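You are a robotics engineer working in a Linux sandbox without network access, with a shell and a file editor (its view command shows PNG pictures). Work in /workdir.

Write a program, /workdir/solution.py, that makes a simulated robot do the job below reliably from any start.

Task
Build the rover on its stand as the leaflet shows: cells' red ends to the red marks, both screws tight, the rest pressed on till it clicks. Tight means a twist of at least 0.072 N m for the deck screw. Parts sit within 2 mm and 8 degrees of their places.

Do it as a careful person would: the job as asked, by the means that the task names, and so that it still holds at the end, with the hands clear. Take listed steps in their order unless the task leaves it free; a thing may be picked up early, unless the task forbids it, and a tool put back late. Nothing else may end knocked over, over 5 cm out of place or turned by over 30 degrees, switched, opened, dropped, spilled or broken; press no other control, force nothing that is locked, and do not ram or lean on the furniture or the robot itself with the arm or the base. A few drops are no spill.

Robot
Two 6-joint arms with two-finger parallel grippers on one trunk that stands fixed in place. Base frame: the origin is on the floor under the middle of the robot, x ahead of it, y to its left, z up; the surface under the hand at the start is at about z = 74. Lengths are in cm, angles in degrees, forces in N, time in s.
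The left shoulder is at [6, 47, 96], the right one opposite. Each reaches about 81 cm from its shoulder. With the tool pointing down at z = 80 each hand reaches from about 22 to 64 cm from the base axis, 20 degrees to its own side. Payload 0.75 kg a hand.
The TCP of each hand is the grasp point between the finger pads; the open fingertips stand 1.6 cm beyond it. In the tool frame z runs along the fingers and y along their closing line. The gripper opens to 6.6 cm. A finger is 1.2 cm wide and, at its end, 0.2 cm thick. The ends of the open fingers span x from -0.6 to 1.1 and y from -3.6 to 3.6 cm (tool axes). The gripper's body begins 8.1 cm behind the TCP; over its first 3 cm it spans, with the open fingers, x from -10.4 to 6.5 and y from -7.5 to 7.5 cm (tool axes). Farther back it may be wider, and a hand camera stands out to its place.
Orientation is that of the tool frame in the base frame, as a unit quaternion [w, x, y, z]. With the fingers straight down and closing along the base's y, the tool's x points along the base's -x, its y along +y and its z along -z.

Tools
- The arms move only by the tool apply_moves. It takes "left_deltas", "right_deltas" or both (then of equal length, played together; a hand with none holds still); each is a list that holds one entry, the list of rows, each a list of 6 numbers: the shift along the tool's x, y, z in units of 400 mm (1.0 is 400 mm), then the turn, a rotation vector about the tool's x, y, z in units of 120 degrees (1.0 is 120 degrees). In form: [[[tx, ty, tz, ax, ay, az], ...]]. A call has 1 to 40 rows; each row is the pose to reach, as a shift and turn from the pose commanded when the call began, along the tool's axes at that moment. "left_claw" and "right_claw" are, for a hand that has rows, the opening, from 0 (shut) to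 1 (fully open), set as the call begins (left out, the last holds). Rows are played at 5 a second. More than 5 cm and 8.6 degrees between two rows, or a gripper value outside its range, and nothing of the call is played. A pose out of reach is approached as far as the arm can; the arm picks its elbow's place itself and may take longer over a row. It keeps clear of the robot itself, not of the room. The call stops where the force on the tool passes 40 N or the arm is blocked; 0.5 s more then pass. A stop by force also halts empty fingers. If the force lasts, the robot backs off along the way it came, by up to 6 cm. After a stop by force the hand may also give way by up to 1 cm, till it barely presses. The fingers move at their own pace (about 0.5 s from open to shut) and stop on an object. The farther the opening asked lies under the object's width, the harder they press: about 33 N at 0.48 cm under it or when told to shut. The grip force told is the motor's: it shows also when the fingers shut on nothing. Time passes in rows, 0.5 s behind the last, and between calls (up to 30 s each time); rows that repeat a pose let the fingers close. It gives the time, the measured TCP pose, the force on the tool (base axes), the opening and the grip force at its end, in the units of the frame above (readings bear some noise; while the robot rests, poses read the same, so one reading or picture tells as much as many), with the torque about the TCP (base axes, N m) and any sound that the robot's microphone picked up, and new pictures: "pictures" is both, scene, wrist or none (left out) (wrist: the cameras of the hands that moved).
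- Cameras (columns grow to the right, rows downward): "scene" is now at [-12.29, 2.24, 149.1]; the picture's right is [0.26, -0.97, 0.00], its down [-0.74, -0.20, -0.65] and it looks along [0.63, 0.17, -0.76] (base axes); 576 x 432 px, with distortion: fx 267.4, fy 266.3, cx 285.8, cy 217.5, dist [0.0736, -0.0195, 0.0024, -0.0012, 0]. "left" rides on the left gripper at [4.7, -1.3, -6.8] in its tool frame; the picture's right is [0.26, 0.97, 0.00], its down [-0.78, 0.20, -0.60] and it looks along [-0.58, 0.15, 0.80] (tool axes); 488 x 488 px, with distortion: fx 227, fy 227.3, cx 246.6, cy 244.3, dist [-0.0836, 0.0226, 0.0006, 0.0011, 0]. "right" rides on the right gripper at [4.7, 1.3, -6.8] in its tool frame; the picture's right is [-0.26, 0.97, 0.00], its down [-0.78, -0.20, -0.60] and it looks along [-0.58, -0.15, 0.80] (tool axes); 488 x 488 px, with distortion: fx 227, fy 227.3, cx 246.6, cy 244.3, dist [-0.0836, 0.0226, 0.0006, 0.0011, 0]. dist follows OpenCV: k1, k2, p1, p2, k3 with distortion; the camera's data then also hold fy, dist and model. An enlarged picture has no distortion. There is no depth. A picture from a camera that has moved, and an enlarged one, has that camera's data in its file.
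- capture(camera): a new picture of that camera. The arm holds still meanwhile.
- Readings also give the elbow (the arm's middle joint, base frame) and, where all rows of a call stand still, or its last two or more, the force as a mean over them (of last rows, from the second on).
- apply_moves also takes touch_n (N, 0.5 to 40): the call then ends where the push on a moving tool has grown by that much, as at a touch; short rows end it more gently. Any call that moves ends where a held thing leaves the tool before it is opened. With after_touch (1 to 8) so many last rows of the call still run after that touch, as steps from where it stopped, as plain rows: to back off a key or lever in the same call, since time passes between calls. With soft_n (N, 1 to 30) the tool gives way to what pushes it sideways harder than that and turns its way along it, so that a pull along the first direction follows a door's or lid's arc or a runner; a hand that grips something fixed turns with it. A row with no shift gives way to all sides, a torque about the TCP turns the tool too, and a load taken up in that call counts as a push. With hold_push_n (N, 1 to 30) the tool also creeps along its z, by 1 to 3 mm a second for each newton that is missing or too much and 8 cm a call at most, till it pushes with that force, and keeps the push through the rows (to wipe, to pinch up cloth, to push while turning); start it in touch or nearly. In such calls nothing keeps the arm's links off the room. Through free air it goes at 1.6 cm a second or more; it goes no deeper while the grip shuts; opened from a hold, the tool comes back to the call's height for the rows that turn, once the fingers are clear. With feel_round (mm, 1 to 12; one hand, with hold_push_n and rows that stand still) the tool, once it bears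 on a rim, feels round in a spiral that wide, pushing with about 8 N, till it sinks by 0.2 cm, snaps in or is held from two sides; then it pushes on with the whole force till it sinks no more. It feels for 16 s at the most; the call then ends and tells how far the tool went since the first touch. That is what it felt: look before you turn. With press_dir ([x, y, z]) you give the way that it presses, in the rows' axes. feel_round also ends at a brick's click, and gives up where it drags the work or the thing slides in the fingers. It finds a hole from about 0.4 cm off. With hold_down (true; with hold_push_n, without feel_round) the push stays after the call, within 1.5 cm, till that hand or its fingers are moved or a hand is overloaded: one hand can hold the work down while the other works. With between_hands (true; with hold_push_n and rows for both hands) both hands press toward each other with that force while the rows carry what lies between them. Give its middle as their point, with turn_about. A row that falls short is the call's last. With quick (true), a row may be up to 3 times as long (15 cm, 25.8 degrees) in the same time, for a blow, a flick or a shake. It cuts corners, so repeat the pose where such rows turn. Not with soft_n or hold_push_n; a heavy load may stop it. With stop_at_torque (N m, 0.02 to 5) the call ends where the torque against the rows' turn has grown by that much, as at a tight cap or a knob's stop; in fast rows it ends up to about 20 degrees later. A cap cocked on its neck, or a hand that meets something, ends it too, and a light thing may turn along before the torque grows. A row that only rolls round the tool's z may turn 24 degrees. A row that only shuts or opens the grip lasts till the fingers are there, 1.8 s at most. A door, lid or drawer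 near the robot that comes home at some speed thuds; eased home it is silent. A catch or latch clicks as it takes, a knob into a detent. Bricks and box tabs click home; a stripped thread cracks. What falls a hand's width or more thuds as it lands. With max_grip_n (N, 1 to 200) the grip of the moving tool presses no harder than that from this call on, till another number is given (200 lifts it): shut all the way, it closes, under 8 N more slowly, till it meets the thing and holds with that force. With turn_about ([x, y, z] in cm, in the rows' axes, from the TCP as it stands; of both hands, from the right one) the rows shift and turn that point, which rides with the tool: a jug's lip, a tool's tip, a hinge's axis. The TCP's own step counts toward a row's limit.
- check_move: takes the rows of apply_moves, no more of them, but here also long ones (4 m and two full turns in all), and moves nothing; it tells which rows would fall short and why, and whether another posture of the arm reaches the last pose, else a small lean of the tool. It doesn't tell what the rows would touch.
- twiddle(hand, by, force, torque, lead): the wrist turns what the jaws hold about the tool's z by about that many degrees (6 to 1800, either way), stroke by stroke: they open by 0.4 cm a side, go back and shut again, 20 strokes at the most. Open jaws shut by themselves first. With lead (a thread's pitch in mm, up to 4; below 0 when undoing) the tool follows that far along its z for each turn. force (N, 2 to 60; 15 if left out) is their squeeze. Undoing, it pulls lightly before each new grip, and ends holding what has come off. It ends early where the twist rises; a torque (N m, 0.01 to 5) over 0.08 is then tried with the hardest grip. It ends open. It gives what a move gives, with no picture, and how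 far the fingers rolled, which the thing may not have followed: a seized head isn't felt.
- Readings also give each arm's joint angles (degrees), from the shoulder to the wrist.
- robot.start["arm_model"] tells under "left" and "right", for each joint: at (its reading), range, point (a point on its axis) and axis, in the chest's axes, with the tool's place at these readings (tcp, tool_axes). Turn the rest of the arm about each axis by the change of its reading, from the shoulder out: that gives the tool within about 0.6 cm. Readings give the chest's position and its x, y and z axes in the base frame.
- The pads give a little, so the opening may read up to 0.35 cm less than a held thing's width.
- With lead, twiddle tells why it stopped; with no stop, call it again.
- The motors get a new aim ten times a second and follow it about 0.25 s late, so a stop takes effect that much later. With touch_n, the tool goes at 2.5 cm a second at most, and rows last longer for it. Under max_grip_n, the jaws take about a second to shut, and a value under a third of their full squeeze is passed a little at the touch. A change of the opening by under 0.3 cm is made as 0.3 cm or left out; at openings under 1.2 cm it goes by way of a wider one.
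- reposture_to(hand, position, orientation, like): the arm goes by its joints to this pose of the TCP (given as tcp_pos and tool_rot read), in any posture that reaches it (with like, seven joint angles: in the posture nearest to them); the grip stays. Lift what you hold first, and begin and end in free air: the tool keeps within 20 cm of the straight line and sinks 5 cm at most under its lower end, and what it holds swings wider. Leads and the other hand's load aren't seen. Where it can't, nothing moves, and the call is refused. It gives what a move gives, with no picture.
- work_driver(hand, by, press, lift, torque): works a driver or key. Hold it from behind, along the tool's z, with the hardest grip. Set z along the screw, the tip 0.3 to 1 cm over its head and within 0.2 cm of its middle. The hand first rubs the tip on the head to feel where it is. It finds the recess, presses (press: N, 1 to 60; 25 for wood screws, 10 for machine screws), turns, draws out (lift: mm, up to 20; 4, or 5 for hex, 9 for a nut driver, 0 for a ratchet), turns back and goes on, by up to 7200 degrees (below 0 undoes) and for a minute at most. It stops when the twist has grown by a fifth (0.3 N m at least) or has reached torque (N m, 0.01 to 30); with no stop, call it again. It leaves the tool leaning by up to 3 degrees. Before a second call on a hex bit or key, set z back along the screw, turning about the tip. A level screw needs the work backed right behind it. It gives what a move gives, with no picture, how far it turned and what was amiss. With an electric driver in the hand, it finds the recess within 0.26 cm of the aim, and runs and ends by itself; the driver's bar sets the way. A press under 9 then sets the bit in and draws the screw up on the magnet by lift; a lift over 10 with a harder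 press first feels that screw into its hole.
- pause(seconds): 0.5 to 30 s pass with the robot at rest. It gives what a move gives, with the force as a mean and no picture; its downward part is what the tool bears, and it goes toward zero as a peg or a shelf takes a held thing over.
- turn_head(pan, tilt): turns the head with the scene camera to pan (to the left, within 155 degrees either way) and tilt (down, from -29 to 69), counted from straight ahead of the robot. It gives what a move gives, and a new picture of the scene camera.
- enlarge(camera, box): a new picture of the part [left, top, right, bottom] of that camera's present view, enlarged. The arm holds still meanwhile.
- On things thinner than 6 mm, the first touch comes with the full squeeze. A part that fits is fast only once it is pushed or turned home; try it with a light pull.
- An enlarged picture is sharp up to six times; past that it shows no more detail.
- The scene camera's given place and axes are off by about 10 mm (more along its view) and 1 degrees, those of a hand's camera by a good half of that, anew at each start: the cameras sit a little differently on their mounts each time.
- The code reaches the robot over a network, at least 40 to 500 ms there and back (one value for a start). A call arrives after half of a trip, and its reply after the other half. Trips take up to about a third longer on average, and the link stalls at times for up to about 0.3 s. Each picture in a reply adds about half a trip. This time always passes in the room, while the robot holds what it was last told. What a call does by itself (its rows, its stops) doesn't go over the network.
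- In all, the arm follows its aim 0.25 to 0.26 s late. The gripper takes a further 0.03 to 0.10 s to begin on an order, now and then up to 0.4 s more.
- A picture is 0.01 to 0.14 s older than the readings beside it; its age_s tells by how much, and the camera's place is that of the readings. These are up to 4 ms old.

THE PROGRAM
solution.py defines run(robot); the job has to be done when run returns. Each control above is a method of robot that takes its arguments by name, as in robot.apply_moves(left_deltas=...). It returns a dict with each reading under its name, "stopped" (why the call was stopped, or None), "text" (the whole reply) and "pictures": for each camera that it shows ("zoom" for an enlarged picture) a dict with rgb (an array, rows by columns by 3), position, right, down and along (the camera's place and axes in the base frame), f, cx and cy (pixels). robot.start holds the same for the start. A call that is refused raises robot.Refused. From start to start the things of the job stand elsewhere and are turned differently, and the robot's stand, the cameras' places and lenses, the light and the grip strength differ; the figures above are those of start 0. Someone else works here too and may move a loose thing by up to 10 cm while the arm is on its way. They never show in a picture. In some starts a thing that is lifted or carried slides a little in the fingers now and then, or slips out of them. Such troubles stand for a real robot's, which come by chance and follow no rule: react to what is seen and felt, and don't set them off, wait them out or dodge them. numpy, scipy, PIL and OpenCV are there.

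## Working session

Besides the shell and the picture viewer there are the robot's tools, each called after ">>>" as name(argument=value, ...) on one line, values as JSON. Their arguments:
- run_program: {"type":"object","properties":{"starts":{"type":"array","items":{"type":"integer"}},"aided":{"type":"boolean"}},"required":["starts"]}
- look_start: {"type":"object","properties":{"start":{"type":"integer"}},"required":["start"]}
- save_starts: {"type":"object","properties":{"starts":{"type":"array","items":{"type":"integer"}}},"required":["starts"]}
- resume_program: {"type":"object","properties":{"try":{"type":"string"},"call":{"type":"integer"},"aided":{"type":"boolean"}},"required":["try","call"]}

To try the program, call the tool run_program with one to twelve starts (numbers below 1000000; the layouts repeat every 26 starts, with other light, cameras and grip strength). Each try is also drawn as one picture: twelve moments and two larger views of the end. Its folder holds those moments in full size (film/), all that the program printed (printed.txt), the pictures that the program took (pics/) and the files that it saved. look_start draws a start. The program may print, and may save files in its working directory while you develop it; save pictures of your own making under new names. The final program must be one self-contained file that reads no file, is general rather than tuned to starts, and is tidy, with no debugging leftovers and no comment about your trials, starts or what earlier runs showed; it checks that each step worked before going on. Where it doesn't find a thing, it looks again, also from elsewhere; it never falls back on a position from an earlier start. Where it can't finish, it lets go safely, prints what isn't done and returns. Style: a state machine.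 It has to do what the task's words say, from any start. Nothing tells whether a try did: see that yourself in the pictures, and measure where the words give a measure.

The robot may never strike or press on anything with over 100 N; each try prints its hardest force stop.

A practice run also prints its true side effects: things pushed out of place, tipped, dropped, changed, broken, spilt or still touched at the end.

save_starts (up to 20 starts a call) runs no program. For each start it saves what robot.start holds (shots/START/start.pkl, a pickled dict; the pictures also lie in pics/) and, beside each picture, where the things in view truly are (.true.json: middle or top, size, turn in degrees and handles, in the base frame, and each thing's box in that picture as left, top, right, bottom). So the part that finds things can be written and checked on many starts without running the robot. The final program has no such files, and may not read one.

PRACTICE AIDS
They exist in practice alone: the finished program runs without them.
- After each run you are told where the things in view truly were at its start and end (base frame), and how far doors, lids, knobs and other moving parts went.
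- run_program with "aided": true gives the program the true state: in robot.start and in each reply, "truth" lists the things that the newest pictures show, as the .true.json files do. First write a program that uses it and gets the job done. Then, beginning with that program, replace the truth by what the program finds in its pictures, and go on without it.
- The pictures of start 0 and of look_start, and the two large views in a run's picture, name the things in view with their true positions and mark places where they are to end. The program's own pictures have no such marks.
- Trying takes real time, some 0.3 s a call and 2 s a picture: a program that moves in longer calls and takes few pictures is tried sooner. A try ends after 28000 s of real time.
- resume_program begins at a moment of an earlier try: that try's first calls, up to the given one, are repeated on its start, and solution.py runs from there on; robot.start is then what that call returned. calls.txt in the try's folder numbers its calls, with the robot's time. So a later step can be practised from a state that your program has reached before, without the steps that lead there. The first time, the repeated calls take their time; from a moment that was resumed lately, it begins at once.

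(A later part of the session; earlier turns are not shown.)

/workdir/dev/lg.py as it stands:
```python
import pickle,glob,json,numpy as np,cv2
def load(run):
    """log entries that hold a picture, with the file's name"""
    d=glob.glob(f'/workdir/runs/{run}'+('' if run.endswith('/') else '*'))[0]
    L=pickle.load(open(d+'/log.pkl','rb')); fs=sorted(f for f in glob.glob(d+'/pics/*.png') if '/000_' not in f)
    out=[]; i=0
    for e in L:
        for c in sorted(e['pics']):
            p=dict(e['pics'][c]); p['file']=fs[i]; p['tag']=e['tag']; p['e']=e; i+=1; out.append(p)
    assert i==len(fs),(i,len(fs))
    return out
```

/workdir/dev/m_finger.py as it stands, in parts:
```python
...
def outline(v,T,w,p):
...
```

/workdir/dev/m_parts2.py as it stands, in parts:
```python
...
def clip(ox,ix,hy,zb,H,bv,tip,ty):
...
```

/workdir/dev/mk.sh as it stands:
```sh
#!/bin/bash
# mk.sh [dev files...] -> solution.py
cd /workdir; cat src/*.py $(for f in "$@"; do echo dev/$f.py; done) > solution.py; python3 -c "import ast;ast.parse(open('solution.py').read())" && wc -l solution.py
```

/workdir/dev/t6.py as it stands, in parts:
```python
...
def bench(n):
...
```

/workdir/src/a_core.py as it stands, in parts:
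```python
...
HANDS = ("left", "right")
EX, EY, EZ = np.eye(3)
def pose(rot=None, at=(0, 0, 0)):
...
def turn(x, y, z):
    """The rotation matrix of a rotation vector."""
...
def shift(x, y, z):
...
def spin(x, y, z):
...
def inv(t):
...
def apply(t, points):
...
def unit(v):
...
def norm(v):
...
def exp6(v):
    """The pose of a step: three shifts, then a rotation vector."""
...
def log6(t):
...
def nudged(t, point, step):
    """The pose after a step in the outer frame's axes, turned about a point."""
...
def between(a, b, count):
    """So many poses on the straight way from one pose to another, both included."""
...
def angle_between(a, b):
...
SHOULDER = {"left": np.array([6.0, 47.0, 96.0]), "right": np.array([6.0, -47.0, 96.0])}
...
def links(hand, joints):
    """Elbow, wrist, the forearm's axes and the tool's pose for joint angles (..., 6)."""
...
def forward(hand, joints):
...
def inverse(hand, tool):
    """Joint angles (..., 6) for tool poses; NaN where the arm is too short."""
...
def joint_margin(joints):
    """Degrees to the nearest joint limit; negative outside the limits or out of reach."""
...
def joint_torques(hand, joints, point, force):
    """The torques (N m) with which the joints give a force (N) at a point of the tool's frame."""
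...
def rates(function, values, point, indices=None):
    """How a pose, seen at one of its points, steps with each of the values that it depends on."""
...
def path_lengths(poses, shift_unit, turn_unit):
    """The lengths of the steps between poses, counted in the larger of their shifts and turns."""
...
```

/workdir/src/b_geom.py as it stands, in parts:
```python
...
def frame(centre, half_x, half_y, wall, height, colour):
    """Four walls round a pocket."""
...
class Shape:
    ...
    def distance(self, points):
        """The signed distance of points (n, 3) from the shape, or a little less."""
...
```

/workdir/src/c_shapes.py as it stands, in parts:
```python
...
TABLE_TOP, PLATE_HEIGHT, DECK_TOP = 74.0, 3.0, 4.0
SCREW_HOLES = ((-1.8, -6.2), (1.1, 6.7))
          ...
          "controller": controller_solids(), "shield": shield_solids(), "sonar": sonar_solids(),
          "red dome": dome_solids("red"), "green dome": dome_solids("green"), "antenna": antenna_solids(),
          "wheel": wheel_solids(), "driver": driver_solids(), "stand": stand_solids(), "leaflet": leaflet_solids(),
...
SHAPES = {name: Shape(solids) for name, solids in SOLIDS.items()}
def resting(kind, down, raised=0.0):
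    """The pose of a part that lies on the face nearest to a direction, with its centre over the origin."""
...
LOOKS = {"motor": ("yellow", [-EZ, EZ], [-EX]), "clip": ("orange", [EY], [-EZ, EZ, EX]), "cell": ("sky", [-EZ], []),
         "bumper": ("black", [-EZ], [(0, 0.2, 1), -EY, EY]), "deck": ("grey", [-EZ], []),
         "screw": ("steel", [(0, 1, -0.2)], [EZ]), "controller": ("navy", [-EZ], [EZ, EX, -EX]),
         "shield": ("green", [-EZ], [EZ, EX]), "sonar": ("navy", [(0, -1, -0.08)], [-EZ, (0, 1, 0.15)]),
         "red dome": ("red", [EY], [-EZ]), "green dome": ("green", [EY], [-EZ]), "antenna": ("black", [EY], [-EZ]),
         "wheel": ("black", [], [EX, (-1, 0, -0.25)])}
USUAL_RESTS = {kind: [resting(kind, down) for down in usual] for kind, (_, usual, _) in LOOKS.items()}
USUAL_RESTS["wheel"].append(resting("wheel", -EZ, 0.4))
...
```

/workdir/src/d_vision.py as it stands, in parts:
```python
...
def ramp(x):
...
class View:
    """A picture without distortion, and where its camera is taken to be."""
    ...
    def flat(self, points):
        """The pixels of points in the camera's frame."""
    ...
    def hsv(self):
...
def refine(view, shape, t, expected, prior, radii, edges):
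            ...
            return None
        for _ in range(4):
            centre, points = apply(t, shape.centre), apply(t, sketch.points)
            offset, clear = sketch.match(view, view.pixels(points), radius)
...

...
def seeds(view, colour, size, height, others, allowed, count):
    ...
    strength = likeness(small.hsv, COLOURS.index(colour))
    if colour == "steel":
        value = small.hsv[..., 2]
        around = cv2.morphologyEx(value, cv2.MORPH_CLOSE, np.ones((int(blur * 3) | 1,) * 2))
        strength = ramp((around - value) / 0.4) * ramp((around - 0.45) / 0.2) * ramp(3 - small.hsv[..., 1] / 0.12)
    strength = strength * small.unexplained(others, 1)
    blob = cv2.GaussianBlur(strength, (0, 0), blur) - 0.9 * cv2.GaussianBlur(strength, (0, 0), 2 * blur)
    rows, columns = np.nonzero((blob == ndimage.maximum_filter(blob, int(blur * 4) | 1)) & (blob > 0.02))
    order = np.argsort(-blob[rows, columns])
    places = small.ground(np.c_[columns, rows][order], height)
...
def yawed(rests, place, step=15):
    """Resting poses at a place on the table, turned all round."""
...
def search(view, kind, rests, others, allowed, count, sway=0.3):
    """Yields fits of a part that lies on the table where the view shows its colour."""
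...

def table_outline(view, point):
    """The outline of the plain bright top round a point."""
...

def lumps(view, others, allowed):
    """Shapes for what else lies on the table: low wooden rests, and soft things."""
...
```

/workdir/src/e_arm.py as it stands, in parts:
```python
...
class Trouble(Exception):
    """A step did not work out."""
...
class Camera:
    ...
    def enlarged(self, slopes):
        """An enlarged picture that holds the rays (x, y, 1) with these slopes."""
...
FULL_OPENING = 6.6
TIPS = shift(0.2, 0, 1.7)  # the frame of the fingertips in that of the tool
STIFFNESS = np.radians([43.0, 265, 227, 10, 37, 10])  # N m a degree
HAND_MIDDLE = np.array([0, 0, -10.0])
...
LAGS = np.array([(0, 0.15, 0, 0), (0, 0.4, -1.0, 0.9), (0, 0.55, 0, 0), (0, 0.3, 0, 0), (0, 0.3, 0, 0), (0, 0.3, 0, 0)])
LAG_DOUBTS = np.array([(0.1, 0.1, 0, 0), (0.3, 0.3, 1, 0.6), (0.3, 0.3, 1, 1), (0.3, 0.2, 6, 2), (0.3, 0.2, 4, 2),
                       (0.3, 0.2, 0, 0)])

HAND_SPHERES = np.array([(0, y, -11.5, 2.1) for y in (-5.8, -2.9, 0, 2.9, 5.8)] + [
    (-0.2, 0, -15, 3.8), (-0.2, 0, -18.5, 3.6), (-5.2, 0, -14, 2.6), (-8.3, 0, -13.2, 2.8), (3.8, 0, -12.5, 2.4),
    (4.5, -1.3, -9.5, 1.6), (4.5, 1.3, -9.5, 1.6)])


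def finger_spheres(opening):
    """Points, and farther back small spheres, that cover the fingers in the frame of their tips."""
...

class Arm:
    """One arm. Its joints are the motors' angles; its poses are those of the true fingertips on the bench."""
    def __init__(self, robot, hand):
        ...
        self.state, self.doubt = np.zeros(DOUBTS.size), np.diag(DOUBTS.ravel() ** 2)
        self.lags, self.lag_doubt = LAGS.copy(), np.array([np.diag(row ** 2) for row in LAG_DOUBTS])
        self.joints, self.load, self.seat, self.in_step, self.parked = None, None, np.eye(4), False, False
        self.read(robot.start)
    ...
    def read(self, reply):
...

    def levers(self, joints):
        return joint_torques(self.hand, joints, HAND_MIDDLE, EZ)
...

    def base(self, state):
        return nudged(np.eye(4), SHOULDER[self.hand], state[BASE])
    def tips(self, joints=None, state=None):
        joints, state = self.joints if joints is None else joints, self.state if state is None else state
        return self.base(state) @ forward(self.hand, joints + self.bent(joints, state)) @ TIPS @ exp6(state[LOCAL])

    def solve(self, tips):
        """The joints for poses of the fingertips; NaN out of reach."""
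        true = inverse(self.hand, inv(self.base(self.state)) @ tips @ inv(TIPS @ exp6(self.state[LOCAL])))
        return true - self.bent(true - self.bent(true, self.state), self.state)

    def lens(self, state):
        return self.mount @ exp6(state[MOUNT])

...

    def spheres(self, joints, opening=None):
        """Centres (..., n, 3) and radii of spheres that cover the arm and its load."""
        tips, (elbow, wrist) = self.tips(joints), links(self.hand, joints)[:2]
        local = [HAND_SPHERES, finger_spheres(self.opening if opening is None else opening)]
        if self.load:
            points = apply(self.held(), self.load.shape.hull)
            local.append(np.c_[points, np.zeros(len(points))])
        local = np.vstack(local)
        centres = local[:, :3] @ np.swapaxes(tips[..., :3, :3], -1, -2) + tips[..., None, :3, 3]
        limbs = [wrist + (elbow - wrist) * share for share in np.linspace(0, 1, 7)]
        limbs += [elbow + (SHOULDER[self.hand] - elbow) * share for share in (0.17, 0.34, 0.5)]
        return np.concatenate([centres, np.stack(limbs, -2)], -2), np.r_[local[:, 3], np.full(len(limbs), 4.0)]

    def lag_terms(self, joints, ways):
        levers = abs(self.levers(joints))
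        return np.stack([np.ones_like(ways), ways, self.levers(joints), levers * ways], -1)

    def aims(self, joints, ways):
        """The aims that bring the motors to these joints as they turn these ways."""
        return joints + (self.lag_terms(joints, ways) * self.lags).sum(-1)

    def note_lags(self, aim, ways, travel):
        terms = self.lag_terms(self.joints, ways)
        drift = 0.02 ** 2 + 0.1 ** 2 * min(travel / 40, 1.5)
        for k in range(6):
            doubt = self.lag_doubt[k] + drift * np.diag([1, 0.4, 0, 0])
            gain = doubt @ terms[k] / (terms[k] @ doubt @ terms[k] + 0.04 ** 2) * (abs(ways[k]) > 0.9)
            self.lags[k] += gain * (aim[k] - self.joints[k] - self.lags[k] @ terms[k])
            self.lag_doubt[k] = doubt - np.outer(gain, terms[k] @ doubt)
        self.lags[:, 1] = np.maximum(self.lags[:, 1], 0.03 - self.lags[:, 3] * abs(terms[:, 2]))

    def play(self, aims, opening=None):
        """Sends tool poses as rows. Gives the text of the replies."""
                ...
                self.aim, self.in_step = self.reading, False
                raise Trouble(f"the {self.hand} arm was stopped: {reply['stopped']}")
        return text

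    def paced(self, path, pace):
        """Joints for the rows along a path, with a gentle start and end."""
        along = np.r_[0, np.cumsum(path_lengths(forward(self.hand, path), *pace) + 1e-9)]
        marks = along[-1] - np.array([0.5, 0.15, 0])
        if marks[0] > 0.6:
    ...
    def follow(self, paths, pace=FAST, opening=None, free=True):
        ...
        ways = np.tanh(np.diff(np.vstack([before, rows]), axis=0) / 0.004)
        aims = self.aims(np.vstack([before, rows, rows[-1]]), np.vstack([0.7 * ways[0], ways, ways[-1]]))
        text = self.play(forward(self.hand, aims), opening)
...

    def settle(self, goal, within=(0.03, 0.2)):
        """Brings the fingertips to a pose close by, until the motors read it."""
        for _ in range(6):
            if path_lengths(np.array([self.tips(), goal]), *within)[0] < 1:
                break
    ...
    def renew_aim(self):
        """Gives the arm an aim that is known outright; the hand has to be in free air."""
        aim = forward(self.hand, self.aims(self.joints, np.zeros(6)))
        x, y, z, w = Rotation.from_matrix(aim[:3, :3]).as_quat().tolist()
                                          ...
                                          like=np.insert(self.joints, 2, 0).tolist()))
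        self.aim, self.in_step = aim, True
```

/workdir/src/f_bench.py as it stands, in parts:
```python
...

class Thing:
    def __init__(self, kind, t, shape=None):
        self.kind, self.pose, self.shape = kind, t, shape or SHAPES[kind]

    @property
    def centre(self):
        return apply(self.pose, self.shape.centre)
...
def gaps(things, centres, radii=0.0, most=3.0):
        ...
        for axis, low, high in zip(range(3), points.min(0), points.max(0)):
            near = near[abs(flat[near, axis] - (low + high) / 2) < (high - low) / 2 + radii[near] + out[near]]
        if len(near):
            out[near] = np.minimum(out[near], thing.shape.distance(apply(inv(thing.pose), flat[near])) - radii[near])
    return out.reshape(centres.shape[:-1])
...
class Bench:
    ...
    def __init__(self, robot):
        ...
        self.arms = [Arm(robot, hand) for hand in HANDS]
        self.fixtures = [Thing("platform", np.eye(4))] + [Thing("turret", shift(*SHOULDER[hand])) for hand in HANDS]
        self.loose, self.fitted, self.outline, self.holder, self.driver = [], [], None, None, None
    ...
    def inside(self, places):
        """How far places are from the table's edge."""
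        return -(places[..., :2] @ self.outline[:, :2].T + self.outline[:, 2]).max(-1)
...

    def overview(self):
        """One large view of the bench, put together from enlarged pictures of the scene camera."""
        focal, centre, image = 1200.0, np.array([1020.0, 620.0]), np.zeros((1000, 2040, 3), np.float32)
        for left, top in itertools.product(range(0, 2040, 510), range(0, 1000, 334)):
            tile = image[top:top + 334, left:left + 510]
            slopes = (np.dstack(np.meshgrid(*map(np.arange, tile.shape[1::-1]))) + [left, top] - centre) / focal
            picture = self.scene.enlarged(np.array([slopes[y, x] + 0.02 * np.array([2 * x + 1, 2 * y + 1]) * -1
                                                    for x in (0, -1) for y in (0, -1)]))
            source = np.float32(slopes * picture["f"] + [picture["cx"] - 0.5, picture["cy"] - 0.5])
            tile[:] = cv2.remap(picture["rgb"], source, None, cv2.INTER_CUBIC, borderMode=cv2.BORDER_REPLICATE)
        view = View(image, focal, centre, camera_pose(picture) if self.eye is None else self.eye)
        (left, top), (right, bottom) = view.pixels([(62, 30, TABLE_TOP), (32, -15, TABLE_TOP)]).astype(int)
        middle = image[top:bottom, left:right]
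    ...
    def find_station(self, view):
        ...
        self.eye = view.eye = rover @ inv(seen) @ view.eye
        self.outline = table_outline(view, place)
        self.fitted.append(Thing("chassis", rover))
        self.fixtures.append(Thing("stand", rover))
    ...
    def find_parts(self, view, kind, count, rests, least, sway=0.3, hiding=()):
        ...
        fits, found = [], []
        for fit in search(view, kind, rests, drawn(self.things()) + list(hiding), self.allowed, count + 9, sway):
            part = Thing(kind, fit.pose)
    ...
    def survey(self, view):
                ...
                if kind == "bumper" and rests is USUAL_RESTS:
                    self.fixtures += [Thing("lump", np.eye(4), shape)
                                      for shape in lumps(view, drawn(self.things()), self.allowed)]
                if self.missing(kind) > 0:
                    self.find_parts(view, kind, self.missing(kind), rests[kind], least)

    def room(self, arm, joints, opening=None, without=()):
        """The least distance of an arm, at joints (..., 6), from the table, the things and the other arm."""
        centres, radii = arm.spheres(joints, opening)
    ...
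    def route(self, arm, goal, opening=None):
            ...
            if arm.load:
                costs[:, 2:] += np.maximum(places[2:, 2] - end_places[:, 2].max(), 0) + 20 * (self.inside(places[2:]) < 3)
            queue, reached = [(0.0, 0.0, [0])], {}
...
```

```bash
cd /workdir; cat > dev/t9.py <<'E'
exec(open('/workdir/dev/s.py').read())
P=[[] for _ in range(6)]
for f in sorted(glob.glob('/workdir/runs/0[01][09]_start*/log.pkl')):
    if 'start10' in f: continue
    L=pickle.load(open(f,'rb'))
    for h in HANDS:
        G=[e for e in L if e['tag']=='lag' and e['hand']==h][1:]; q=np.array([e['q'] for e in G]); a=np.array([e['aim'] for e in G]); w=np.array([e['ways'] for e in G]); lv=joint_torques(h,q,HAND_MIDDLE,EZ)
        for j in range(6): P[j].append(np.c_[lv[:,j],(a-q)[:,j],w[:,j]][abs(w[:,j])>.9])
for j in range(6):
    des=lambda d:np.c_[d[:,0]*0+1,d[:,2],d[:,0],abs(d[:,0])*d[:,2]]
    d=np.vstack(P[j]); x=np.linalg.lstsq(des(d),d[:,1],rcond=1e-4)[0]
    X=np.array([np.linalg.lstsq(des(d)[:,:2],d[:,1]-des(d)@x,rcond=None)[0] for d in P[j]])
    print(j,x,'per-arm sd',X.std(0),'res',np.mean([np.std(d[:,1]-des(d)@x-des(d)[:,:2]@k) for d,k in zip(P[j],X)]).round(2))
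E
python3 dev/t9.py
cat > dev/e7.py <<'E'
import re
def run(robot):
    b=Bench(robot); a=b.arms[1]
    for x in b.arms: b.park(x)
    for name,R,p0,p1 in [('down',spin(0,180,0),(34,0,92),(10,0,92)),('down hi',spin(0,180,0),(34,-5,105),(10,-5,105)),('down y-15',spin(0,180,0),(34,-15,92),(8,-15,92)),('down y-28',spin(0,180,0),(34,-28,92),(8,-28,92)),
        ('down low',spin(0,180,0),(34,-10,80),(12,-10,80)),('flip low',spin(0,0,150)@spin(0,180,0),(34,-10,80),(12,-10,80)),
        ('tilt',spin(0,135,0),(48,0,86),(20,0,86)),('tilt y-15',spin(0,135,0),(48,-15,86),(20,-15,86)),('tilt y-25',spin(0,135,0),(48,-25,86),(20,-25,86)),('tilt70',spin(0,110,0),(50,-12,86),(25,-12,86)),('base',spin(0,180,0),(36,-47,82),(14,-47,82)),('base2',spin(0,140,0),(46,-47,82),(20,-47,82))]:
        q=inverse('right',shift(*p0)@R); up=shift(0,0,0)
        T=between(shift(*p0)@R,shift(*p1)@R,25); pre=forward('right',a.paced(sweep('right',a.joints,q),(12,25)))
        rows=[(log6(inv(a.aim)@t)/np.repeat([40,120],3)).tolist() for t in list(pre)+list(T[1:])]
        try: t=robot.check_move(right_deltas=[rows])['text']
        except Exception as e: t=str(e)
        m=re.search(r'row (\d+)',t); k=int(m.group(1))-len(pre) if m else -1
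        if k>0:
            qq=inverse('right',T[k]); e,w,_,_=links('right',qq); print(name,'tcp',T[k][:3,3],'wrist',w,'elbow',e,'q',qq.round(0),t[m.start():][:110].replace('\n',' '))
        else: print(name,k,t[:200])
E
dev/mk.sh hook e7
```

```text
0 [-0.    0.14  0.    0.  ] per-arm sd [0.02 0.02] res 0.07
1 [0.13 0.33 3.17 1.58] per-arm sd [0.06 0.04] res 0.15
2 [-0.31  0.58  0.01 -0.83] per-arm sd [0.08 0.05] res 0.28
3 [0.01 0.13 4.59 0.23] per-arm sd [0.05 0.03] res 0.27
4 [-0.03  0.15  2.47 -0.01] per-arm sd [0.05 0.04] res 0.22
5 [ 0.03  0.16 -0.    0.  ] per-arm sd [0.04 0.03] res 0.27
1361 solution.py
```

>>> run_program(starts=[10])

```text
start 10: the program ran to its end; ended at 10 s after 16 calls; force stops 0; side effects: none; picture: runs/012_start10/film.png
truly, at the start (base frame, cm): gear motor middle [40.3, 22.6, 75.1], turned -177.0 degrees; gear motor middle [38.1, -4.0, 75.1], turned 176.0 degrees; battery cell middle [58.1, 40.2, 74.9], turned -160.0 degrees; battery cell middle [29.1, 18.0, 74.9], turned -53.0 degrees; rover deck middle [37.7, -12.4, 76.0], turned -77.0 degrees; motor clip middle [61.3, 28.1, 74.6], turned -83.0 degrees; motor clip middle [59.3, 2.1, 74.6], turned -131.0 degrees; front bumper middle [47.7, 32.4, 74.8], turned -106.0 degrees; deck screw middle [48.7, -16.6, 74.4], turned 0.0 degrees; rover controller middle [33.9, 44.6, 74.8], turned 7.0 degrees; motor shield middle [54.0, 31.8, 74.9], turned -166.0 degrees; sonar sensor middle [60.2, 17.7, 74.7], turned -93.0 degrees; lamp dome middle [66.6, -14.8, 74.6], turned -151.0 degrees; lamp dome middle [59.2, 10.2, 74.6], turned 156.0 degrees; rover antenna middle [29.3, 30.9, 74.8], turned 15.0 degrees; rover wheel middle [49.7, 21.8, 77.0], turned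 170.0 degrees
truly, at the end (base frame, cm): gear motor middle [40.3, 22.6, 75.1], turned -177.0 degrees; gear motor middle [38.1, -4.0, 75.1], turned 176.0 degrees; battery cell middle [58.1, 40.2, 74.9], turned -160.0 degrees; battery cell middle [29.1, 18.0, 74.9], turned -53.0 degrees; rover deck middle [37.7, -12.4, 76.0], turned -77.0 degrees; motor clip middle [61.3, 28.1, 74.6], turned -83.0 degrees; motor clip middle [59.3, 2.1, 74.6], turned -131.0 degrees; front bumper middle [47.7, 32.4, 74.8], turned -106.0 degrees; deck screw middle [48.7, -16.6, 74.4], turned 0.0 degrees; rover controller middle [33.9, 44.6, 74.8], turned 7.0 degrees; motor shield middle [54.0, 31.8, 74.9], turned -166.0 degrees; sonar sensor middle [60.2, 17.7, 74.7], turned -93.0 degrees; lamp dome middle [59.2, 10.2, 74.6], turned 156.0 degrees; rover antenna middle [29.3, 30.9, 74.8], turned 15.0 degrees; rover wheel middle [49.7, 21.8, 77.0], turned 170.0 degrees; rover wheel middle [47.8, -2.3, 77.0], turned 159.0 degrees
down -1 every row is in reach
down hi -1 every row is in reach
down y-15 -1 every row is in reach
down y-28 -1 every row is in reach
down low tcp [ 19.33 -10.    80.  ] wrist [ 19.33 -10.    99.97] elbow [ 12.04 -30.25 120.87] q [ 70.  24. 110.  -0.  46.  70.] row 23, 24, 25, 26, 27, 28, 29, 30, 31 (row 23: the arm would meet the robot's body; short by 0.3 cm and 0.0 d
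flip low tcp [ 22.08 -10.    80.  ] wrist [ 22.08 -10.    99.97] elbow [ 13.34 -30.12 120.43] q [ 67.  26. 107.   0.  47. -83.] row 22, 23, 24, 25, 26, 27, 28, 29, 30, 31, 32, 33 (row 22: the arm would meet the robot's body; short by 0.3 
tilt -1 every row is in reach
tilt y-15 -1 every row is in reach
tilt y-25 -1 every row is in reach
tilt70 tcp [ 27.08 -12.    86.  ] wrist [  8.32 -12.    92.83] elbow [  7.34 -26.79 118.91] q [ 86.  30. 120. -83.  71. 149.] row 30, 31, 32 (row 30: the arm would meet the robot's body; short by 0.9 cm and 0.0 degrees; no clear posture
base tcp [ 20.42 -47.    82.  ] wrist [ 20.42 -47.   101.97] elbow [  3.07 -47.   126.44] q [  0. -17. 161.   0.  35.   0.] row 22, 23, 24, 25, 26, 27, 28, 29 (row 22: the arm would meet the robot's body; short by 1.1 cm and 0.0 degre
base2 -1 the rows must be a list of 1 to 40 entries
```

```bash
cd /workdir; python3 - <<'E'
import pickle
d=pickle.load(open('shots/0/start.pkl','rb'))
m=d['arm_model']['right']; print([(j['range']) for j in (m['joints'] if 'joints' in m else m)] if not isinstance(m,str) else m)
import re
def sub(path,a,b,cnt=1):
    s=open(path).read(); assert a in s,(path,a[:50]); open(path,'w').write(s.replace(a,b,cnt))
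def cut(path,a,b,new):
    s=open(path).read(); i=s.index(a); j=s.index(b,i) if b else len(s); open(path,'w').write(s[:i]+new+s[j:])
A='src/e_arm.py'
cut(A,'TIPS = shift','HAND_SPHERES','''TIPS = shift(0.3, 0, 1.7)  # the frame of the fingertips in that of the tool
FAST, SLOW = (4.0, 7.0), (0.5, 2.0)  # cm and degrees a row

# What is learnt about an arm from pictures: where its base stands, the zeros of its joints, how the camera sits,
# what is left over at the present place, and how the load sits in the fingers.
BASE, ZEROS, MOUNT, LOCAL, GRIP = (np.arange(6) + 6 * k for k in range(5))
DOUBTS = np.array([(1.3, 1.3, 0.3, 0.3, 0.3, 0.8), (0.7, 0.4, 0.4, 3.5, 1.5, 2.2), (0.35, 0.35, 0.6, 0.5, 0.6, 0.6),
                   (0.025, 0.025, 0.025, 0.08, 0.08, 0.08), (0, 0, 0, 0, 0, 0)])

# The motors stop short of their aims: by a bias and a band of friction, which both grow with the hand's lever (m).
STIFFNESS = np.radians([43.0, 265, 227, 10, 37, 10])  # N m a degree
BIAS, BIAS_RATE = np.array([0, 0.13, -0.31, 0, 0, 0]), np.array([0, 3.17, 0, 4.6, 2.5, 0])
BAND, BAND_RATE = np.array([0.14, 0.33, 0.33, 0.14, 0.15, 0.16]), np.array([0, 1.58, 0, 0, 0, 0])
SCATTER = np.array([0.15, 0.25, 0.3, 0.45, 0.4, 0.45])

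''')
cut(A,'def finger_spheres','class Arm','''FINGER_SPHERES = np.array(
    [(x, side * y, -back, 0) for back in (0, 0.4, 0.9, 1.5, 2.2, 3, 4) for side in (-1, 1)
     for x in np.linspace(-0.5 - 0.365 * back, 0.5 + 0.195 * back, 3 if back < 2 else 4)
     for y in (0.001 + 0.103 * back, 0.143 + 0.448 * back)]
    + [(x, side * 1.7, -back, 1.4) for side in (-1, 1) for back in (5.8, 8) for x in (-1.6, 0.6)])


def hand_spheres(tips, opening):
    """Centres (..., n, 3) and radii of the points and spheres that cover a hand, for poses of its fingertips."""
    spheres = np.vstack([FINGER_SPHERES, HAND_SPHERES])
    sides = np.r_[np.sign(FINGER_SPHERES[:, 1]), np.zeros(len(HAND_SPHERES))][:, None] * EY
    local = spheres[:, :3] + sides * np.asarray(opening)[..., None, None] / 2
    return local @ np.swapaxes(tips[..., :3, :3], -1, -2) + tips[..., None, :3, 3], spheres[:, 3]


''')
sub(A,"(4.5, 1.3, -9.5, 1.6)])\n\n\nFINGER","(4.5, 1.3, -9.5, 1.6)])\nFINGER")
sub(A,"        self.lags, self.lag_doubt = LAGS.copy(), np.array([np.diag(row ** 2) for row in LAG_DOUBTS])\n","        self.bias, self.band, self.weight = np.zeros(6), BAND.copy(), 0.0\n")
cut(A,'    def levers(self','    def base(','')
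sub(A,"joints + self.bent(joints, state))","joints + state[ZEROS])")
cut(A,"        true = inverse(","\n    def lens","        tool = inv(self.base(self.state)) @ tips @ inv(TIPS @ exp6(self.state[LOCAL]))\n        return inverse(self.hand, tool) - self.state[ZEROS]\n")
cut(A,'    def spheres(self','    def play(','''    def spheres(self, joints, opening=None):
        """Centres (..., n, 3) and radii of the points and spheres that cover the arm and its load."""
        tips, (elbow, wrist) = self.tips(joints), links(self.hand, joints)[:2]
        centres, radii = hand_spheres(tips, self.opening if opening is None else opening)
        limbs = [wrist + (elbow - wrist) * share for share in np.linspace(0, 1, 7)]
        limbs += [elbow + (SHOULDER[self.hand] - elbow) * share for share in (0.17, 0.34, 0.5)]
        load = apply(self.held(), self.load.shape.hull) if self.load else np.zeros((0, 3))
        carried = load @ np.swapaxes(tips[..., :3, :3], -1, -2) + tips[..., None, :3, 3]
        return (np.concatenate([centres, np.stack(limbs, -2), carried], -2),
                np.r_[radii, np.full(len(limbs), 4.0), np.zeros(len(load))])

    def yielding(self, joints, force, point=np.zeros(3)):
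        """How far the aims have to lie beyond the joints for a force at a point in the fingertips' frame."""
        return joint_torques(self.hand, joints, apply(TIPS, point), force) / STIFFNESS

    def aims(self, joints, ways):
        """The aims that bring the motors to these joints as they turn these ways."""
        levers = joint_torques(self.hand, joints, -10 * EZ, EZ)
        return (joints + BIAS + self.bias + BIAS_RATE * levers + ways * (self.band + BAND_RATE * abs(levers))
                + self.yielding(joints, self.weight * EZ))

    def note_lags(self, aim, ways, travel):
        miss = aim - self.aims(self.joints, ways)
        if abs(miss).max() > 4:
            raise Trouble(f"the {self.hand} arm did not follow")
        miss *= abs(ways) > 0.9
        usual = np.clip(miss, -SCATTER, SCATTER)
        self.bias = self.bias + 0.8 * (miss - usual) + (0.15 if travel > 5 else 0.3) * usual
        self.band = np.clip(self.band + 0.05 * usual * ways, 0.6 * BAND, 1.5 * BAND)

''')
sub(A,'''                raise Trouble(f"the {self.hand} arm was stopped: {reply['stopped']}")
''','''                raise Trouble(f"the {self.hand} arm was stopped: {reply['stopped']}")
''')
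sub(A,"        along = np.r_[0, np.cumsum(path_lengths(forward(self.hand, path), *pace) + 1e-9)]\n","        steps = np.maximum(path_lengths(forward(self.hand, path), *pace), abs(np.diff(path, axis=0)).max(1) / 10)\n        along = np.r_[0, np.cumsum(steps + 1e-9)]\n")
sub(A,"np.vstack([before, rows, rows[-1]]), np.vstack([0.7 * ways[0], ways, ways[-1]]))","np.vstack([before, rows, rows[[-1, -1]]]), np.vstack([0.7 * ways[0], ways, ways[[-1, -1]]]))")
sub(A,"within=(0.03, 0.2)","within=(0.06, 0.5)")
sub(A,"for _ in range(6):\n            if path_lengths","for _ in range(4):\n            if path_lengths")
sub(A,"        self.aim, self.in_step = aim, True","        self.aim, self.in_step, self.bias = aim, True, np.zeros(6)")
sub(A,"aim = forward(self.hand, self.aims(self.joints, np.zeros(6)))","aim = forward(self.hand, self.aims(self.joints, np.zeros(6)) - self.bias)")
sub(A,"    def lens(self, state):","""    def shaken(self, point):
        \"\"\"The rover, by which the arm finds its way, may have slid about a point.\"\"\"
        slopes = rates(lambda step: nudged(np.eye(4), point, step), np.zeros(6), SHOULDER[self.hand])
        self.doubt[np.ix_(BASE, BASE)] += slopes @ np.diag([0.1, 0.1, 0.01, 0.05, 0.05, 0.6]) ** 2 @ slopes.T

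    def carry(self, load, seat, doubts):
        self.load, self.seat, self.state[GRIP] = load, seat, 0
        self.doubt[GRIP], self.doubt[:, GRIP] = 0, 0
        self.doubt[GRIP, GRIP] = np.square(doubts)

    def lens(self, state):""")
V='src/d_vision.py'
cut(V,'def table_outline','def lumps(','')
sub(V,'''    if colour == "steel":
        value = small.hsv[..., 2]
        around = cv2.morphologyEx(value, cv2.MORPH_CLOSE, np.ones((int(blur * 3) | 1,) * 2))
        strength = ramp((around - value) / 0.4) * ramp((around - 0.45) / 0.2) * ramp(3 - small.hsv[..., 1] / 0.12)
''','''    value = small.hsv[..., 2]
    around = cv2.morphologyEx(value, cv2.MORPH_CLOSE, np.ones((int(blur * 3) | 1,) * 2))
    if colour == "steel":
        strength = ramp((around - value) / 0.4) * ramp(3 - small.hsv[..., 1] / 0.12)
    if colour in ("steel", "black"):
        strength = strength * ramp((around - 0.4) / 0.4)
''')
B='src/f_bench.py'
cut(B,'class Thing','    @property\n    def centre','''class Thing:
    def __init__(self, kind, t, shape=None, margin=0.0):
        self.kind, self.pose, self.shape, self.margin = kind, t, shape or SHAPES[kind], margin

''')
sub(B,"near = near[abs(flat[near, axis] - (low + high) / 2) < (high - low) / 2 + radii[near] + out[near]]","reach = (high - low) / 2 + thing.margin + radii[near] + out[near]\n            near = near[abs(flat[near, axis] - (low + high) / 2) < reach]")
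sub(B,"            out[near] = np.minimum(out[near], thing.shape.distance(apply(inv(thing.pose), flat[near])) - radii[near])","            distance = thing.shape.distance(apply(inv(thing.pose), flat[near]))\n            out[near] = np.minimum(out[near], distance - radii[near] - thing.margin)")
sub(B,'''[Thing("platform", np.eye(4))] + [Thing("turret", shift(*SHOULDER[hand])) for hand in HANDS]''','''[Thing("platform", np.eye(4), margin=2.2)]
        self.fixtures += [Thing("turret", shift(*SHOULDER[hand]), margin=2.2) for hand in HANDS]''')
cut(B,'        """How far places are from','    def overview','''        """How far places lie within the outline of all that stands on the table."""
        return -(places[..., :2] @ self.outline[:, :2].T + self.outline[:, 2]).max(-1)

    @staticmethod
    def allowed(places):
        return (places[:, 0] > 17) & (places[:, 0] < 80) & (abs(places[:, 1]) < 70)

''')
cut(B,'        focal, centre, image = 1200.0','        view = View(image','''        focal, centre, image = 1200.0, np.array([1020.0, 620.0]), np.zeros((1000, 2040, 3), np.float32)
        whole = self.scene.enlarged(np.array([-centre, image.shape[1::-1] - centre]) / focal)
        for left, top in itertools.product(range(0, 2040, 510), range(0, 1000, 334)):
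            tile = image[top:top + 334, left:left + 510]
            slopes = (np.dstack(np.meshgrid(*map(np.arange, tile.shape[1::-1]))) + [left, top] - centre) / focal
            picture = self.scene.enlarged(np.array([slopes[0, 0] - 0.02, slopes[-1, -1] + 0.02]))
            sharp, rough = (cv2.remap(p["rgb"], np.float32(slopes * p["f"] + [p["cx"] - 0.5, p["cy"] - 0.5]), None,
                                      cv2.INTER_CUBIC, borderMode=cv2.BORDER_REPLICATE) for p in (picture, whole))
            tile[:] = sharp * (rough.mean() / sharp.mean())
''')
sub(B,"        self.outline = table_outline(view, place)\n","")
sub(B,"self.allowed, count + 9, sway)","self.allowed, count + 14, sway)")
sub(B,'''[Thing("lump", np.eye(4), shape)
''','''[Thing("lump", np.eye(4), shape, -0.2)
''')
sub(B,'''self.missing(kind), rests[kind], least)
''','''self.missing(kind), rests[kind], least)
        if self.outline is None:
            self.outline = ConvexHull(np.vstack([thing.points[:, :2] for thing in self.things()[3:]])).equations
''')
sub(B,"20 * (self.inside(places[2:]) < 3)","20 * (self.inside(places[2:]) < 0)")
E
cat > src/g_plan.py <<'E'


# ---------------------------------------------------------------- planning how to handle a part

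class Seat:
    """Where a part belongs on the rover, and how it gets there."""

    def __init__(self, kind, t, stroke, spots, way=-EZ):
        self.kind, self.pose, self.stroke, self.way = kind, t, stroke, way
        self.spots = np.array(spots, float)  # where to press, in the part's frame


def wheel_seat(side):
    return Seat("wheel", spin(0, 90 - 90 * side, 0) @ shift(5.55, 5.95, 1.125 * side), 1.1, [(1.88, 0, 0)], -side * EX)


SEATS = [Seat("motor", shift(3.6, 3.975, 1.125), 0.9, [(0, 0.2, 1.125)]),
         Seat("motor", shift(-3.6, 3.975, 1.125) @ spin(0, 180, 0), 0.9, [(0, 0.2, -1.125)]),
         *[Seat("clip", shift(x, 2.2, 0), 2.3, [(0, 0, 2.7)]) for x in (3.6, -3.6)],
         Seat("cell", shift(0, -1.0, 0.925) @ spin(0, 0, 180), 0.9, [(0, 0, 0.925)]),
         Seat("cell", shift(0, -4.1, 0.925), 0.9, [(0, 0, 0.925)]),
         Seat("bumper", shift(0, -6.4, 0), 0.95, [(4.2, 0, 1.25), (-4.2, 0, 1.25)]),
         Seat("deck", shift(0, 0, DECK_TOP), 0.85, [(0, 0.5, 0)]),
         *[Seat("screw", shift(x, y, DECK_TOP + 0.47), 0.85, [(0, 0, 0.41)]) for x, y in SCREW_HOLES],
         Seat("controller", shift(0, 0.7, DECK_TOP), 0.65, [(0, 0, 1.17)]),
         Seat("shield", shift(0, 0.7, DECK_TOP + 1.04), 0.65, [(0, 0, 1.8)]),
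         Seat("sonar", shift(0, -5.08, DECK_TOP), 0.75, [(0, 0.13, 3.12)]),
         Seat("antenna", shift(0, 4.74, DECK_TOP), 0.85, [(0, 0, 6.0)]),
         Seat("red dome", shift(2, -3.1, DECK_TOP), 0.75, [(0, 0, 2.0)]),
         Seat("green dome", shift(-2, -3.1, DECK_TOP), 0.75, [(0, 0, 2.0)]),
         wheel_seat(1), wheel_seat(-1)]

# For each kind: the middle of a grip, the line on which the fingers close, the width there, and how poor a grip it is.
DOME_GRIPS = [((0, 0, 1.1), EX, 1.3, 0), ((0, 0, 1.0), EZ, 2.0, 1.5)]
GRIPS = {
    "motor": [((0, y, z), EX, 1.87, abs(y - 0.1)) for y in (0.1, 0.8, -1.6) for z in (0.35, -0.35)]
    + [((0, 0.1, 0), EZ, 2.25, 0.5)],
    "clip": [((0, 0, 1.9), EX, 3.4, 0), ((0, 0, 2.45), EY, 1.2, 0.3)] + [((x, 0, 1.35), EZ, 2.7, 1.5) for x in (-1.5, 1.5)],
    "cell": [((x, 0, 0), EY, 1.85, 0.5 * abs(x)) for x in (0, -1, 1, -2.2, 2.2)],
    "bumper": [((x, -1.27, 0.9), EY, 0.625, 0.4 * abs(x)) for x in (0, -0.4, 0.4, -2.4, 2.4)]
    + [((x, -0.44, 0.7), EY, 2.28, 2.5) for x in (-4.2, 4.2)] + [((x, 0.1, 0.7), EX, 1.4, 3) for x in (-4.2, 4.2)],
    "deck": [((0, y, -0.3), EX, 5.79, 0.5 * abs(y - 0.3)) for y in (0.3, -1.2, 1.8, -3.5, 4.1)],
    "screw": [((0, 0, 0.2), EX, 0.9, 0), ((0, 0, -0.43), EZ, 1.68, 2.5)],
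    "controller": [((0, y, 0.65), EX, 3.8, 0.6 * abs(y)) for y in (0, -1.5, 1.5)] + [((0, 0, 0.65), EY, 5.6, 0.7)],
    "shield": [((0, 0, 0.75), EX, 3.4, 0), ((0, 0, 1.1), EY, 3.52, 0.3)],
    "sonar": [((0, 0, 0.6), EX, 2.78, 0), ((0, 0.13, 1.9), EX, 4.5, 0.4), ((0, 0.13, 1.56), EZ, 3.12, 1.5)],
    "red dome": DOME_GRIPS, "green dome": DOME_GRIPS,
    "antenna": [((0, 0, 1.1), EX, 1.57, 0), ((0, 0, 3.0), EX, 0.54, 1.2)],
    "wheel": [((0.93, 0, 0), EY, 5.2, 0), ((0.94, 0, 1.3), EX, 1.88, 1.0)]}
BITES = ((0, 0.25, 0), (0, 0.55, 0.2), (0, 0.02, 0.8), (0.25, 0.2, 0.5), (-0.25, 0.2, 0.5))  # sideways, deep, how poor
ROUND = {"cell": EX, "wheel": EX, "screw": EZ, "antenna": EZ, "red dome": EZ, "green dome": EZ}
PICK_SLACK, RELEASE_SLACK, APPROACH, RELAY_COST = 1.1, 0.5, 4.0, 5.0


def symmetries(kind):
    if kind in ROUND:
        return np.array([spin(*ROUND[kind] * angle) for angle in range(0, 360, 15)])
    return np.array([spin(0, 0, angle) for angle in ((0, 180) if kind in ("clip", "shield") else (0,))])


class Grasps:
    """The ways to hold a kind of part, as poses of the fingertips in the part's frame."""

    def __init__(self, kind):
        found = []
        for middle, across, width, poor in GRIPS[kind]:
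            base = pose(np.c_[np.roll(across, -1), across, np.roll(across, 1)], middle)
            for flip, angle, (side, deep, worse) in itertools.product((0, 180), range(0, 360, 10), BITES):
                found.append((base @ spin(0, angle, 0) @ spin(0, 0, flip) @ shift(side, 0, deep), width, poor + worse))
        poses, widths, costs = map(np.array, zip(*found))
        keep = gaps([Thing(kind, np.eye(4))], *hand_spheres(poses, widths + 0.1)).min(1) > -0.03
        self.poses, self.widths, self.costs = poses[keep], widths[keep], costs[keep]

    def around(self, t, kind):
        """The poses (symmetry, grasp) of the fingertips on a part at a pose."""
        return t @ symmetries(kind)[:, None] @ self.poses


grasps_of = functools.cache(Grasps)


def way_in(tips):
    """The way on which fingertips come down to their poses: half along the fingers, half from above."""
    return APPROACH * unit(tips[..., :3, 2] - EZ)


def backed(tips, way):
    out = tips.copy()
    out[..., :3, 3] -= way
    return out


def shortfall(room, wanted, weight):
    return np.where(room < 0, np.inf, weight * ramp(1 - room / wanted) ** 2)


def hand_costs(arm, tips, openings, things, lead_in=None):
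    """How awkward it is for an arm to work at poses (..., 4, 4) of its fingertips; infinite where it can't.

    The hand comes and goes on its usual way, and also on a lead-in if one is given."""
    shape, tips = tips.shape[:-2], tips.reshape(-1, 4, 4)
    openings, costs = np.broadcast_to(openings, shape).ravel(), np.full(len(tips), np.inf)
    lowest = tips[:, 2, 3] - 0.5 * abs(tips[:, 2, 0]) - (openings / 2 + 0.15) * abs(tips[:, 2, 1]) - TABLE_TOP
    body = (tips[:, 2, :3] @ HAND_SPHERES[:, :3].T - HAND_SPHERES[:, 3]).min(1) + tips[:, 2, 3] - TABLE_TOP
    live = np.nonzero((lowest > 0) & (body > 0))[0]
    ways = [way_in(tips[live])] + ([] if lead_in is None else [np.broadcast_to(lead_in, (len(live), 3))])
    joints = arm.solve(np.array([tips[live]] + [backed(tips[live], way) for way in ways]))
    found = (shortfall(joint_margin(joints).min(0), 12, 3) + shortfall(lowest[live], 0.2, 1.5)
             + shortfall(body[live], 2, 3) + 0.6 * (1 + tips[live, 2, 2]))
    if things:
        some = np.nonzero(found < np.inf)[0]
        centres, radii = arm.spheres(joints[0, some], openings[live[some]])
        room = np.min([gaps(things, centres, radii)] + [gaps(things, centres - way[some, None] * share, radii)
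                                                        for way in ways for share in (0.2, 0.5, 1)], axis=0)
        found[some] += (shortfall(room[:, radii == 0].min(1) + 0.03, 0.4, 5) + shortfall(room[:, radii > 0].min(1), 2, 4))
    costs[live] = found
    return costs.reshape(shape)


class Options:
    """For each arm and grasp, the cheapest of some variants of a pose of the fingertips.

    Obstacles are taken into account only for those that come into question."""

    def __init__(self, bench, tips, openings, penalties, things, lead_in=None):
        self.bench, self.tips, self.things, self.lead_in = bench, tips, things, lead_in
        self.openings = np.broadcast_to(np.minimum(openings, FULL_OPENING), tips.shape[:2])
        self.penalties = np.broadcast_to(penalties, tips.shape[:2])
        self.all = np.array([hand_costs(arm, tips, self.openings, (), lead_in) for arm in bench.arms]) + self.penalties
        self.costs, self.checked = self.all.min(1), np.zeros(self.all.shape, bool)

    def check(self, side, grasp, rest):
        """Whether the best variant of a grasp was checked already; if not, the most promising options now are."""
        if self.checked[side, self.all[side, :, grasp].argmin(), grasp]:
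            return True
        promise = np.where(self.checked[side], np.inf, self.all[side] + rest)
        promise[self.all[side, :, grasp].argmin(), grasp] = -1
        order = np.argsort(promise.ravel())[:60]
        some = np.unravel_index(order[promise.ravel()[order] < np.inf], promise.shape)
        self.all[side][some] = self.penalties[some] + hand_costs(self.bench.arms[side], self.tips[some],
                                                                 self.openings[some], self.things, self.lead_in)
        self.checked[side][some], self.costs = True, self.all.min(1)
        return False

    def chosen(self, side, grasp):
        variant = self.all[side, :, grasp].argmin()
        return self.tips[variant, grasp], self.openings[variant, grasp]


def pick_options(bench, part):
    """The grasps on a lying part, also askew: it then turns into line as the fingers close."""
    grasps = grasps_of(part.kind)
    straight = grasps.around(part.pose, part.kind)
    tips, askew = [], np.repeat([0, -12, 12, -24, 24], len(straight))[:, None]
    for angle in askew[::len(straight), 0]:
        tips.append(straight.copy())
        tips[-1][..., :3, :3] = turn(0, 0, angle) @ straight[..., :3, :3]
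    tips = np.concatenate(tips)
    penalties = grasps.costs + abs(askew) / 6 + 8 * tips[..., 2, 1] ** 2
    return Options(bench, tips, grasps.widths + PICK_SLACK + abs(askew) * (0.02 + 0.008 * grasps.widths), penalties,
                   bench.things(), -2.5 * EZ)


def seat_options(bench, seat, without=()):
    grasps, t = grasps_of(seat.kind), bench.rover @ seat.pose
    return Options(bench, grasps.around(t, seat.kind), grasps.widths + RELEASE_SLACK, 2 * grasps.costs,
                   bench.things(without), bench.rover[:3, :3] @ seat.way * (seat.stroke + 1.5))


def free_places(bench, part, count):
    """Places on the table that are well clear of everything else, spread out and near to the arms."""
    places = np.array(list(itertools.product(np.arange(24, 56.0), np.arange(-50, 51.0), [TABLE_TOP + 0.6])))
    places = places[bench.inside(places) > 0.5 * part.shape.radius - 2]
    room = gaps(bench.things([part]), places, most=7.0)
    chosen = []
    while len(chosen) < count and len(places):
        best = (room - 0.05 * places[:, 0] - 0.03 * abs(places[:, 1])).argmax()
        chosen.append(places[best] - 0.6 * EZ)
        apart = np.linalg.norm(places - places[best], axis=1) > 8
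        places, room = places[apart], room[apart]
    return chosen


class Plan:
    """The next move with a part: to its seat if one grasp will do for that, else to a place on the table."""

    def __init__(self, bench, part, seat, relays):
        self.part, self.cost = part, np.inf
        self.picks, self.stops = pick_options(bench, part), [seat_options(bench, seat, [part])]
        if relays:
            self.add_stops(bench)
        for _ in range(300):
            moves = self.cheapest()
            if not moves or all([options.check(side, grasp, rest) for options, side, grasp, rest in moves]):
                break
        else:
            return
        if moves:
            (_, side, grasp, rest), (stop, *_) = moves[:2]
            grasps = grasps_of(part.kind)
            self.arm, self.cost = bench.arms[side], self.picks.costs[side, grasp] + rest[grasp]
            self.grasp, self.width = grasps.poses[grasp], grasps.widths[grasp]
            tips, self.opening = self.picks.chosen(side, grasp)
            self.pick = inv(part.pose) @ tips
            self.goal, self.direct = stop.chosen(side, grasp)[0] @ inv(self.grasp), stop is self.stops[0]

    def add_stops(self, bench):
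        kind, grasps, others = self.part.kind, grasps_of(self.part.kind), bench.things([self.part])
        for place in free_places(bench, self.part, 9):
            for rest, risk in TABLE_RESTS[kind]:
                upright = kind in ROUND and abs((rest[:3, :3] @ ROUND[kind])[2]) > 0.9
                for t in yawed([rest], place, 360 if upright else 20):
                    room = gaps(others, apply(t, SHAPES[kind].hull)).min()
                    if room > 1:
                        tips = grasps.around(t, kind)
                        tips = tips if upright or kind not in ROUND else tips[::12]
                        self.stops.append(Options(bench, tips, grasps.widths + PICK_SLACK,
                                                  grasps.costs + risk + (3 - room) / 4, others, -2.5 * EZ))

    def cheapest(self):
        """The cheapest chain of pickings and settings down, each as options, arm, grasp and the cost of the rest."""
        costs = np.array([stop.costs for stop in self.stops])
        onward = [np.r_[0, np.full(len(costs) - 1, np.inf)]]
        for _ in range(2 if len(costs) > 1 else 0):
            carried = (costs + onward[-1][:, None, None]).min(0)
            onward.append(np.r_[0, RELAY_COST + (costs[1:] + carried).min((1, 2))])
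        moves, source = [], self.picks
        for later in onward[::-1]:
            options = costs + later[:, None, None]
            total = source.costs + options.min(0)
            if total.min() == np.inf:
                return None
            side, grasp = np.unravel_index(total.argmin(), total.shape)
            stop = self.stops[options[:, side, grasp].argmin()]
            moves += [(source, side, grasp, options.min(0)[side]), (stop, side, grasp, source.costs[side])]
            if stop is self.stops[0]:
                return moves
            source = stop


def best_plan(bench, parts, seat):
    """The best plan for any of some like parts."""
    best = min((Plan(bench, part, seat, False) for part in parts), key=lambda plan: plan.cost)
    if best.cost > RELAY_COST + 3:
        best = min([best] + [Plan(bench, part, seat, True) for part in parts], key=lambda plan: plan.cost)
    if best.cost == np.inf:
        raise Trouble(f"there is no way to bring the {seat.kind} to its place")
    return best
E
python3 - <<'E'
s=open('/workdir/src/c_shapes.py').read()
a=s.index('USUAL_RESTS = {'); b=s.index('KIT = {')
s=s[:a]+'''TABLE_RESTS = {kind: [(resting(kind, down), 0.0 if k < len(usual) else 0.5) for k, down in enumerate(usual + rare)]
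               for kind, (_, usual, rare) in LOOKS.items()}
PROPPED = {"wheel": [resting("wheel", -EZ, 0.4)], "deck": [resting("deck", -EZ, 1.2)]}
USUAL_RESTS = {kind: [t for t, risk in rests if not risk] + PROPPED.get(kind, []) for kind, rests in TABLE_RESTS.items()}
RESTS = {kind: USUAL_RESTS[kind] + [t for t, risk in rests if risk] for kind, rests in TABLE_RESTS.items()}
'''+s[b:]
s=s.replace('"wheel": ("black", [], [EX, (-1, 0, -0.25)])','"wheel": ("black", [-EZ], [EX, (-1, 0, -0.25)])')
open('/workdir/src/c_shapes.py','w').write(s)
E
cat > dev/t10.py <<'E'
import sys; args=sys.argv[1:]; __name__='m'
exec(open('/workdir/dev/t6.py').read())
for n in args:
    b,v=bench(n); out=[]
    for a in b.arms: a.parked=True
    for seat in SEATS:
        t0=time.time(); parts=[p for p in b.loose if p.kind==seat.kind]; txt=seat.kind[:4]
        if not parts: out.append(txt+' none'); b.fitted.append(Thing(seat.kind,b.rover@seat.pose)); continue
        for k in range(4):
            try: p=best_plan(b,parts,seat)
            except Trouble:
                o=Plan(b,parts[0],seat,False); txt+=f' FAIL pick {o.picks.costs.min(1)} seat {o.stops[0].costs.min(1)} at {parts[0].centre}'; p=o; break
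            tilt=lambda t:round(angle_between(t[:3,2],-EZ))
            txt+=f' {p.arm.hand[0]}{p.cost:.1f}({tilt(p.part.pose@p.pick)}>{tilt(p.goal@p.grasp)})'; parts=[p.part]
            if p.direct: break
            p.part.pose=p.goal
        b.loose.remove(p.part); b.fitted.append(Thing(seat.kind,b.rover@seat.pose)); out.append(txt+(f' {time.time()-t0:.0f}s' if time.time()-t0>2 else ''))
    print(n,b.rover[:2,3],'; '.join(out),flush=True)
E
python3 dev/t10.py 1 2
```

```text
Traceback (most recent call last):
  File "<stdin>", line 3, in <module>
TypeError: string indices must be integers, not 'str'
Traceback (most recent call last):
  File "/workdir/dev/t10.py", line 10, in <module>
    try: p=best_plan(b,parts,seat)
           ~~~~~~~~~^^^^^^^^^^^^^^
  File "/workdir/src/g_plan.py", line 243, in best_plan
    best = min((Plan(bench, part, seat, False) for part in parts), key=lambda plan: plan.cost)
  File "/workdir/src/g_plan.py", line 243, in <genexpr>
    best = min((Plan(bench, part, seat, False) for part in parts), key=lambda plan: plan.cost)
                ~~~~^^^^^^^^^^^^^^^^^^^^^^^^^^
  File "/workdir/src/g_plan.py", line 189, in __init__
    self.picks, self.stops = pick_options(bench, part), [seat_options(bench, seat, [part])]
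                             ~~~~~~~~~~~~^^^^^^^^^^^^^
  File "/workdir/src/g_plan.py", line 152, in pick_options
    grasps = grasps_of(part.kind)
  File "/workdir/src/g_plan.py", line 71, in __init__
    keep = gaps([Thing(kind, np.eye(4))], *hand_spheres(poses, widths + 0.1)).min(1) > -0.03
                                           ^^^^^^^^^^^^
NameError: name 'hand_spheres' is not defined
```

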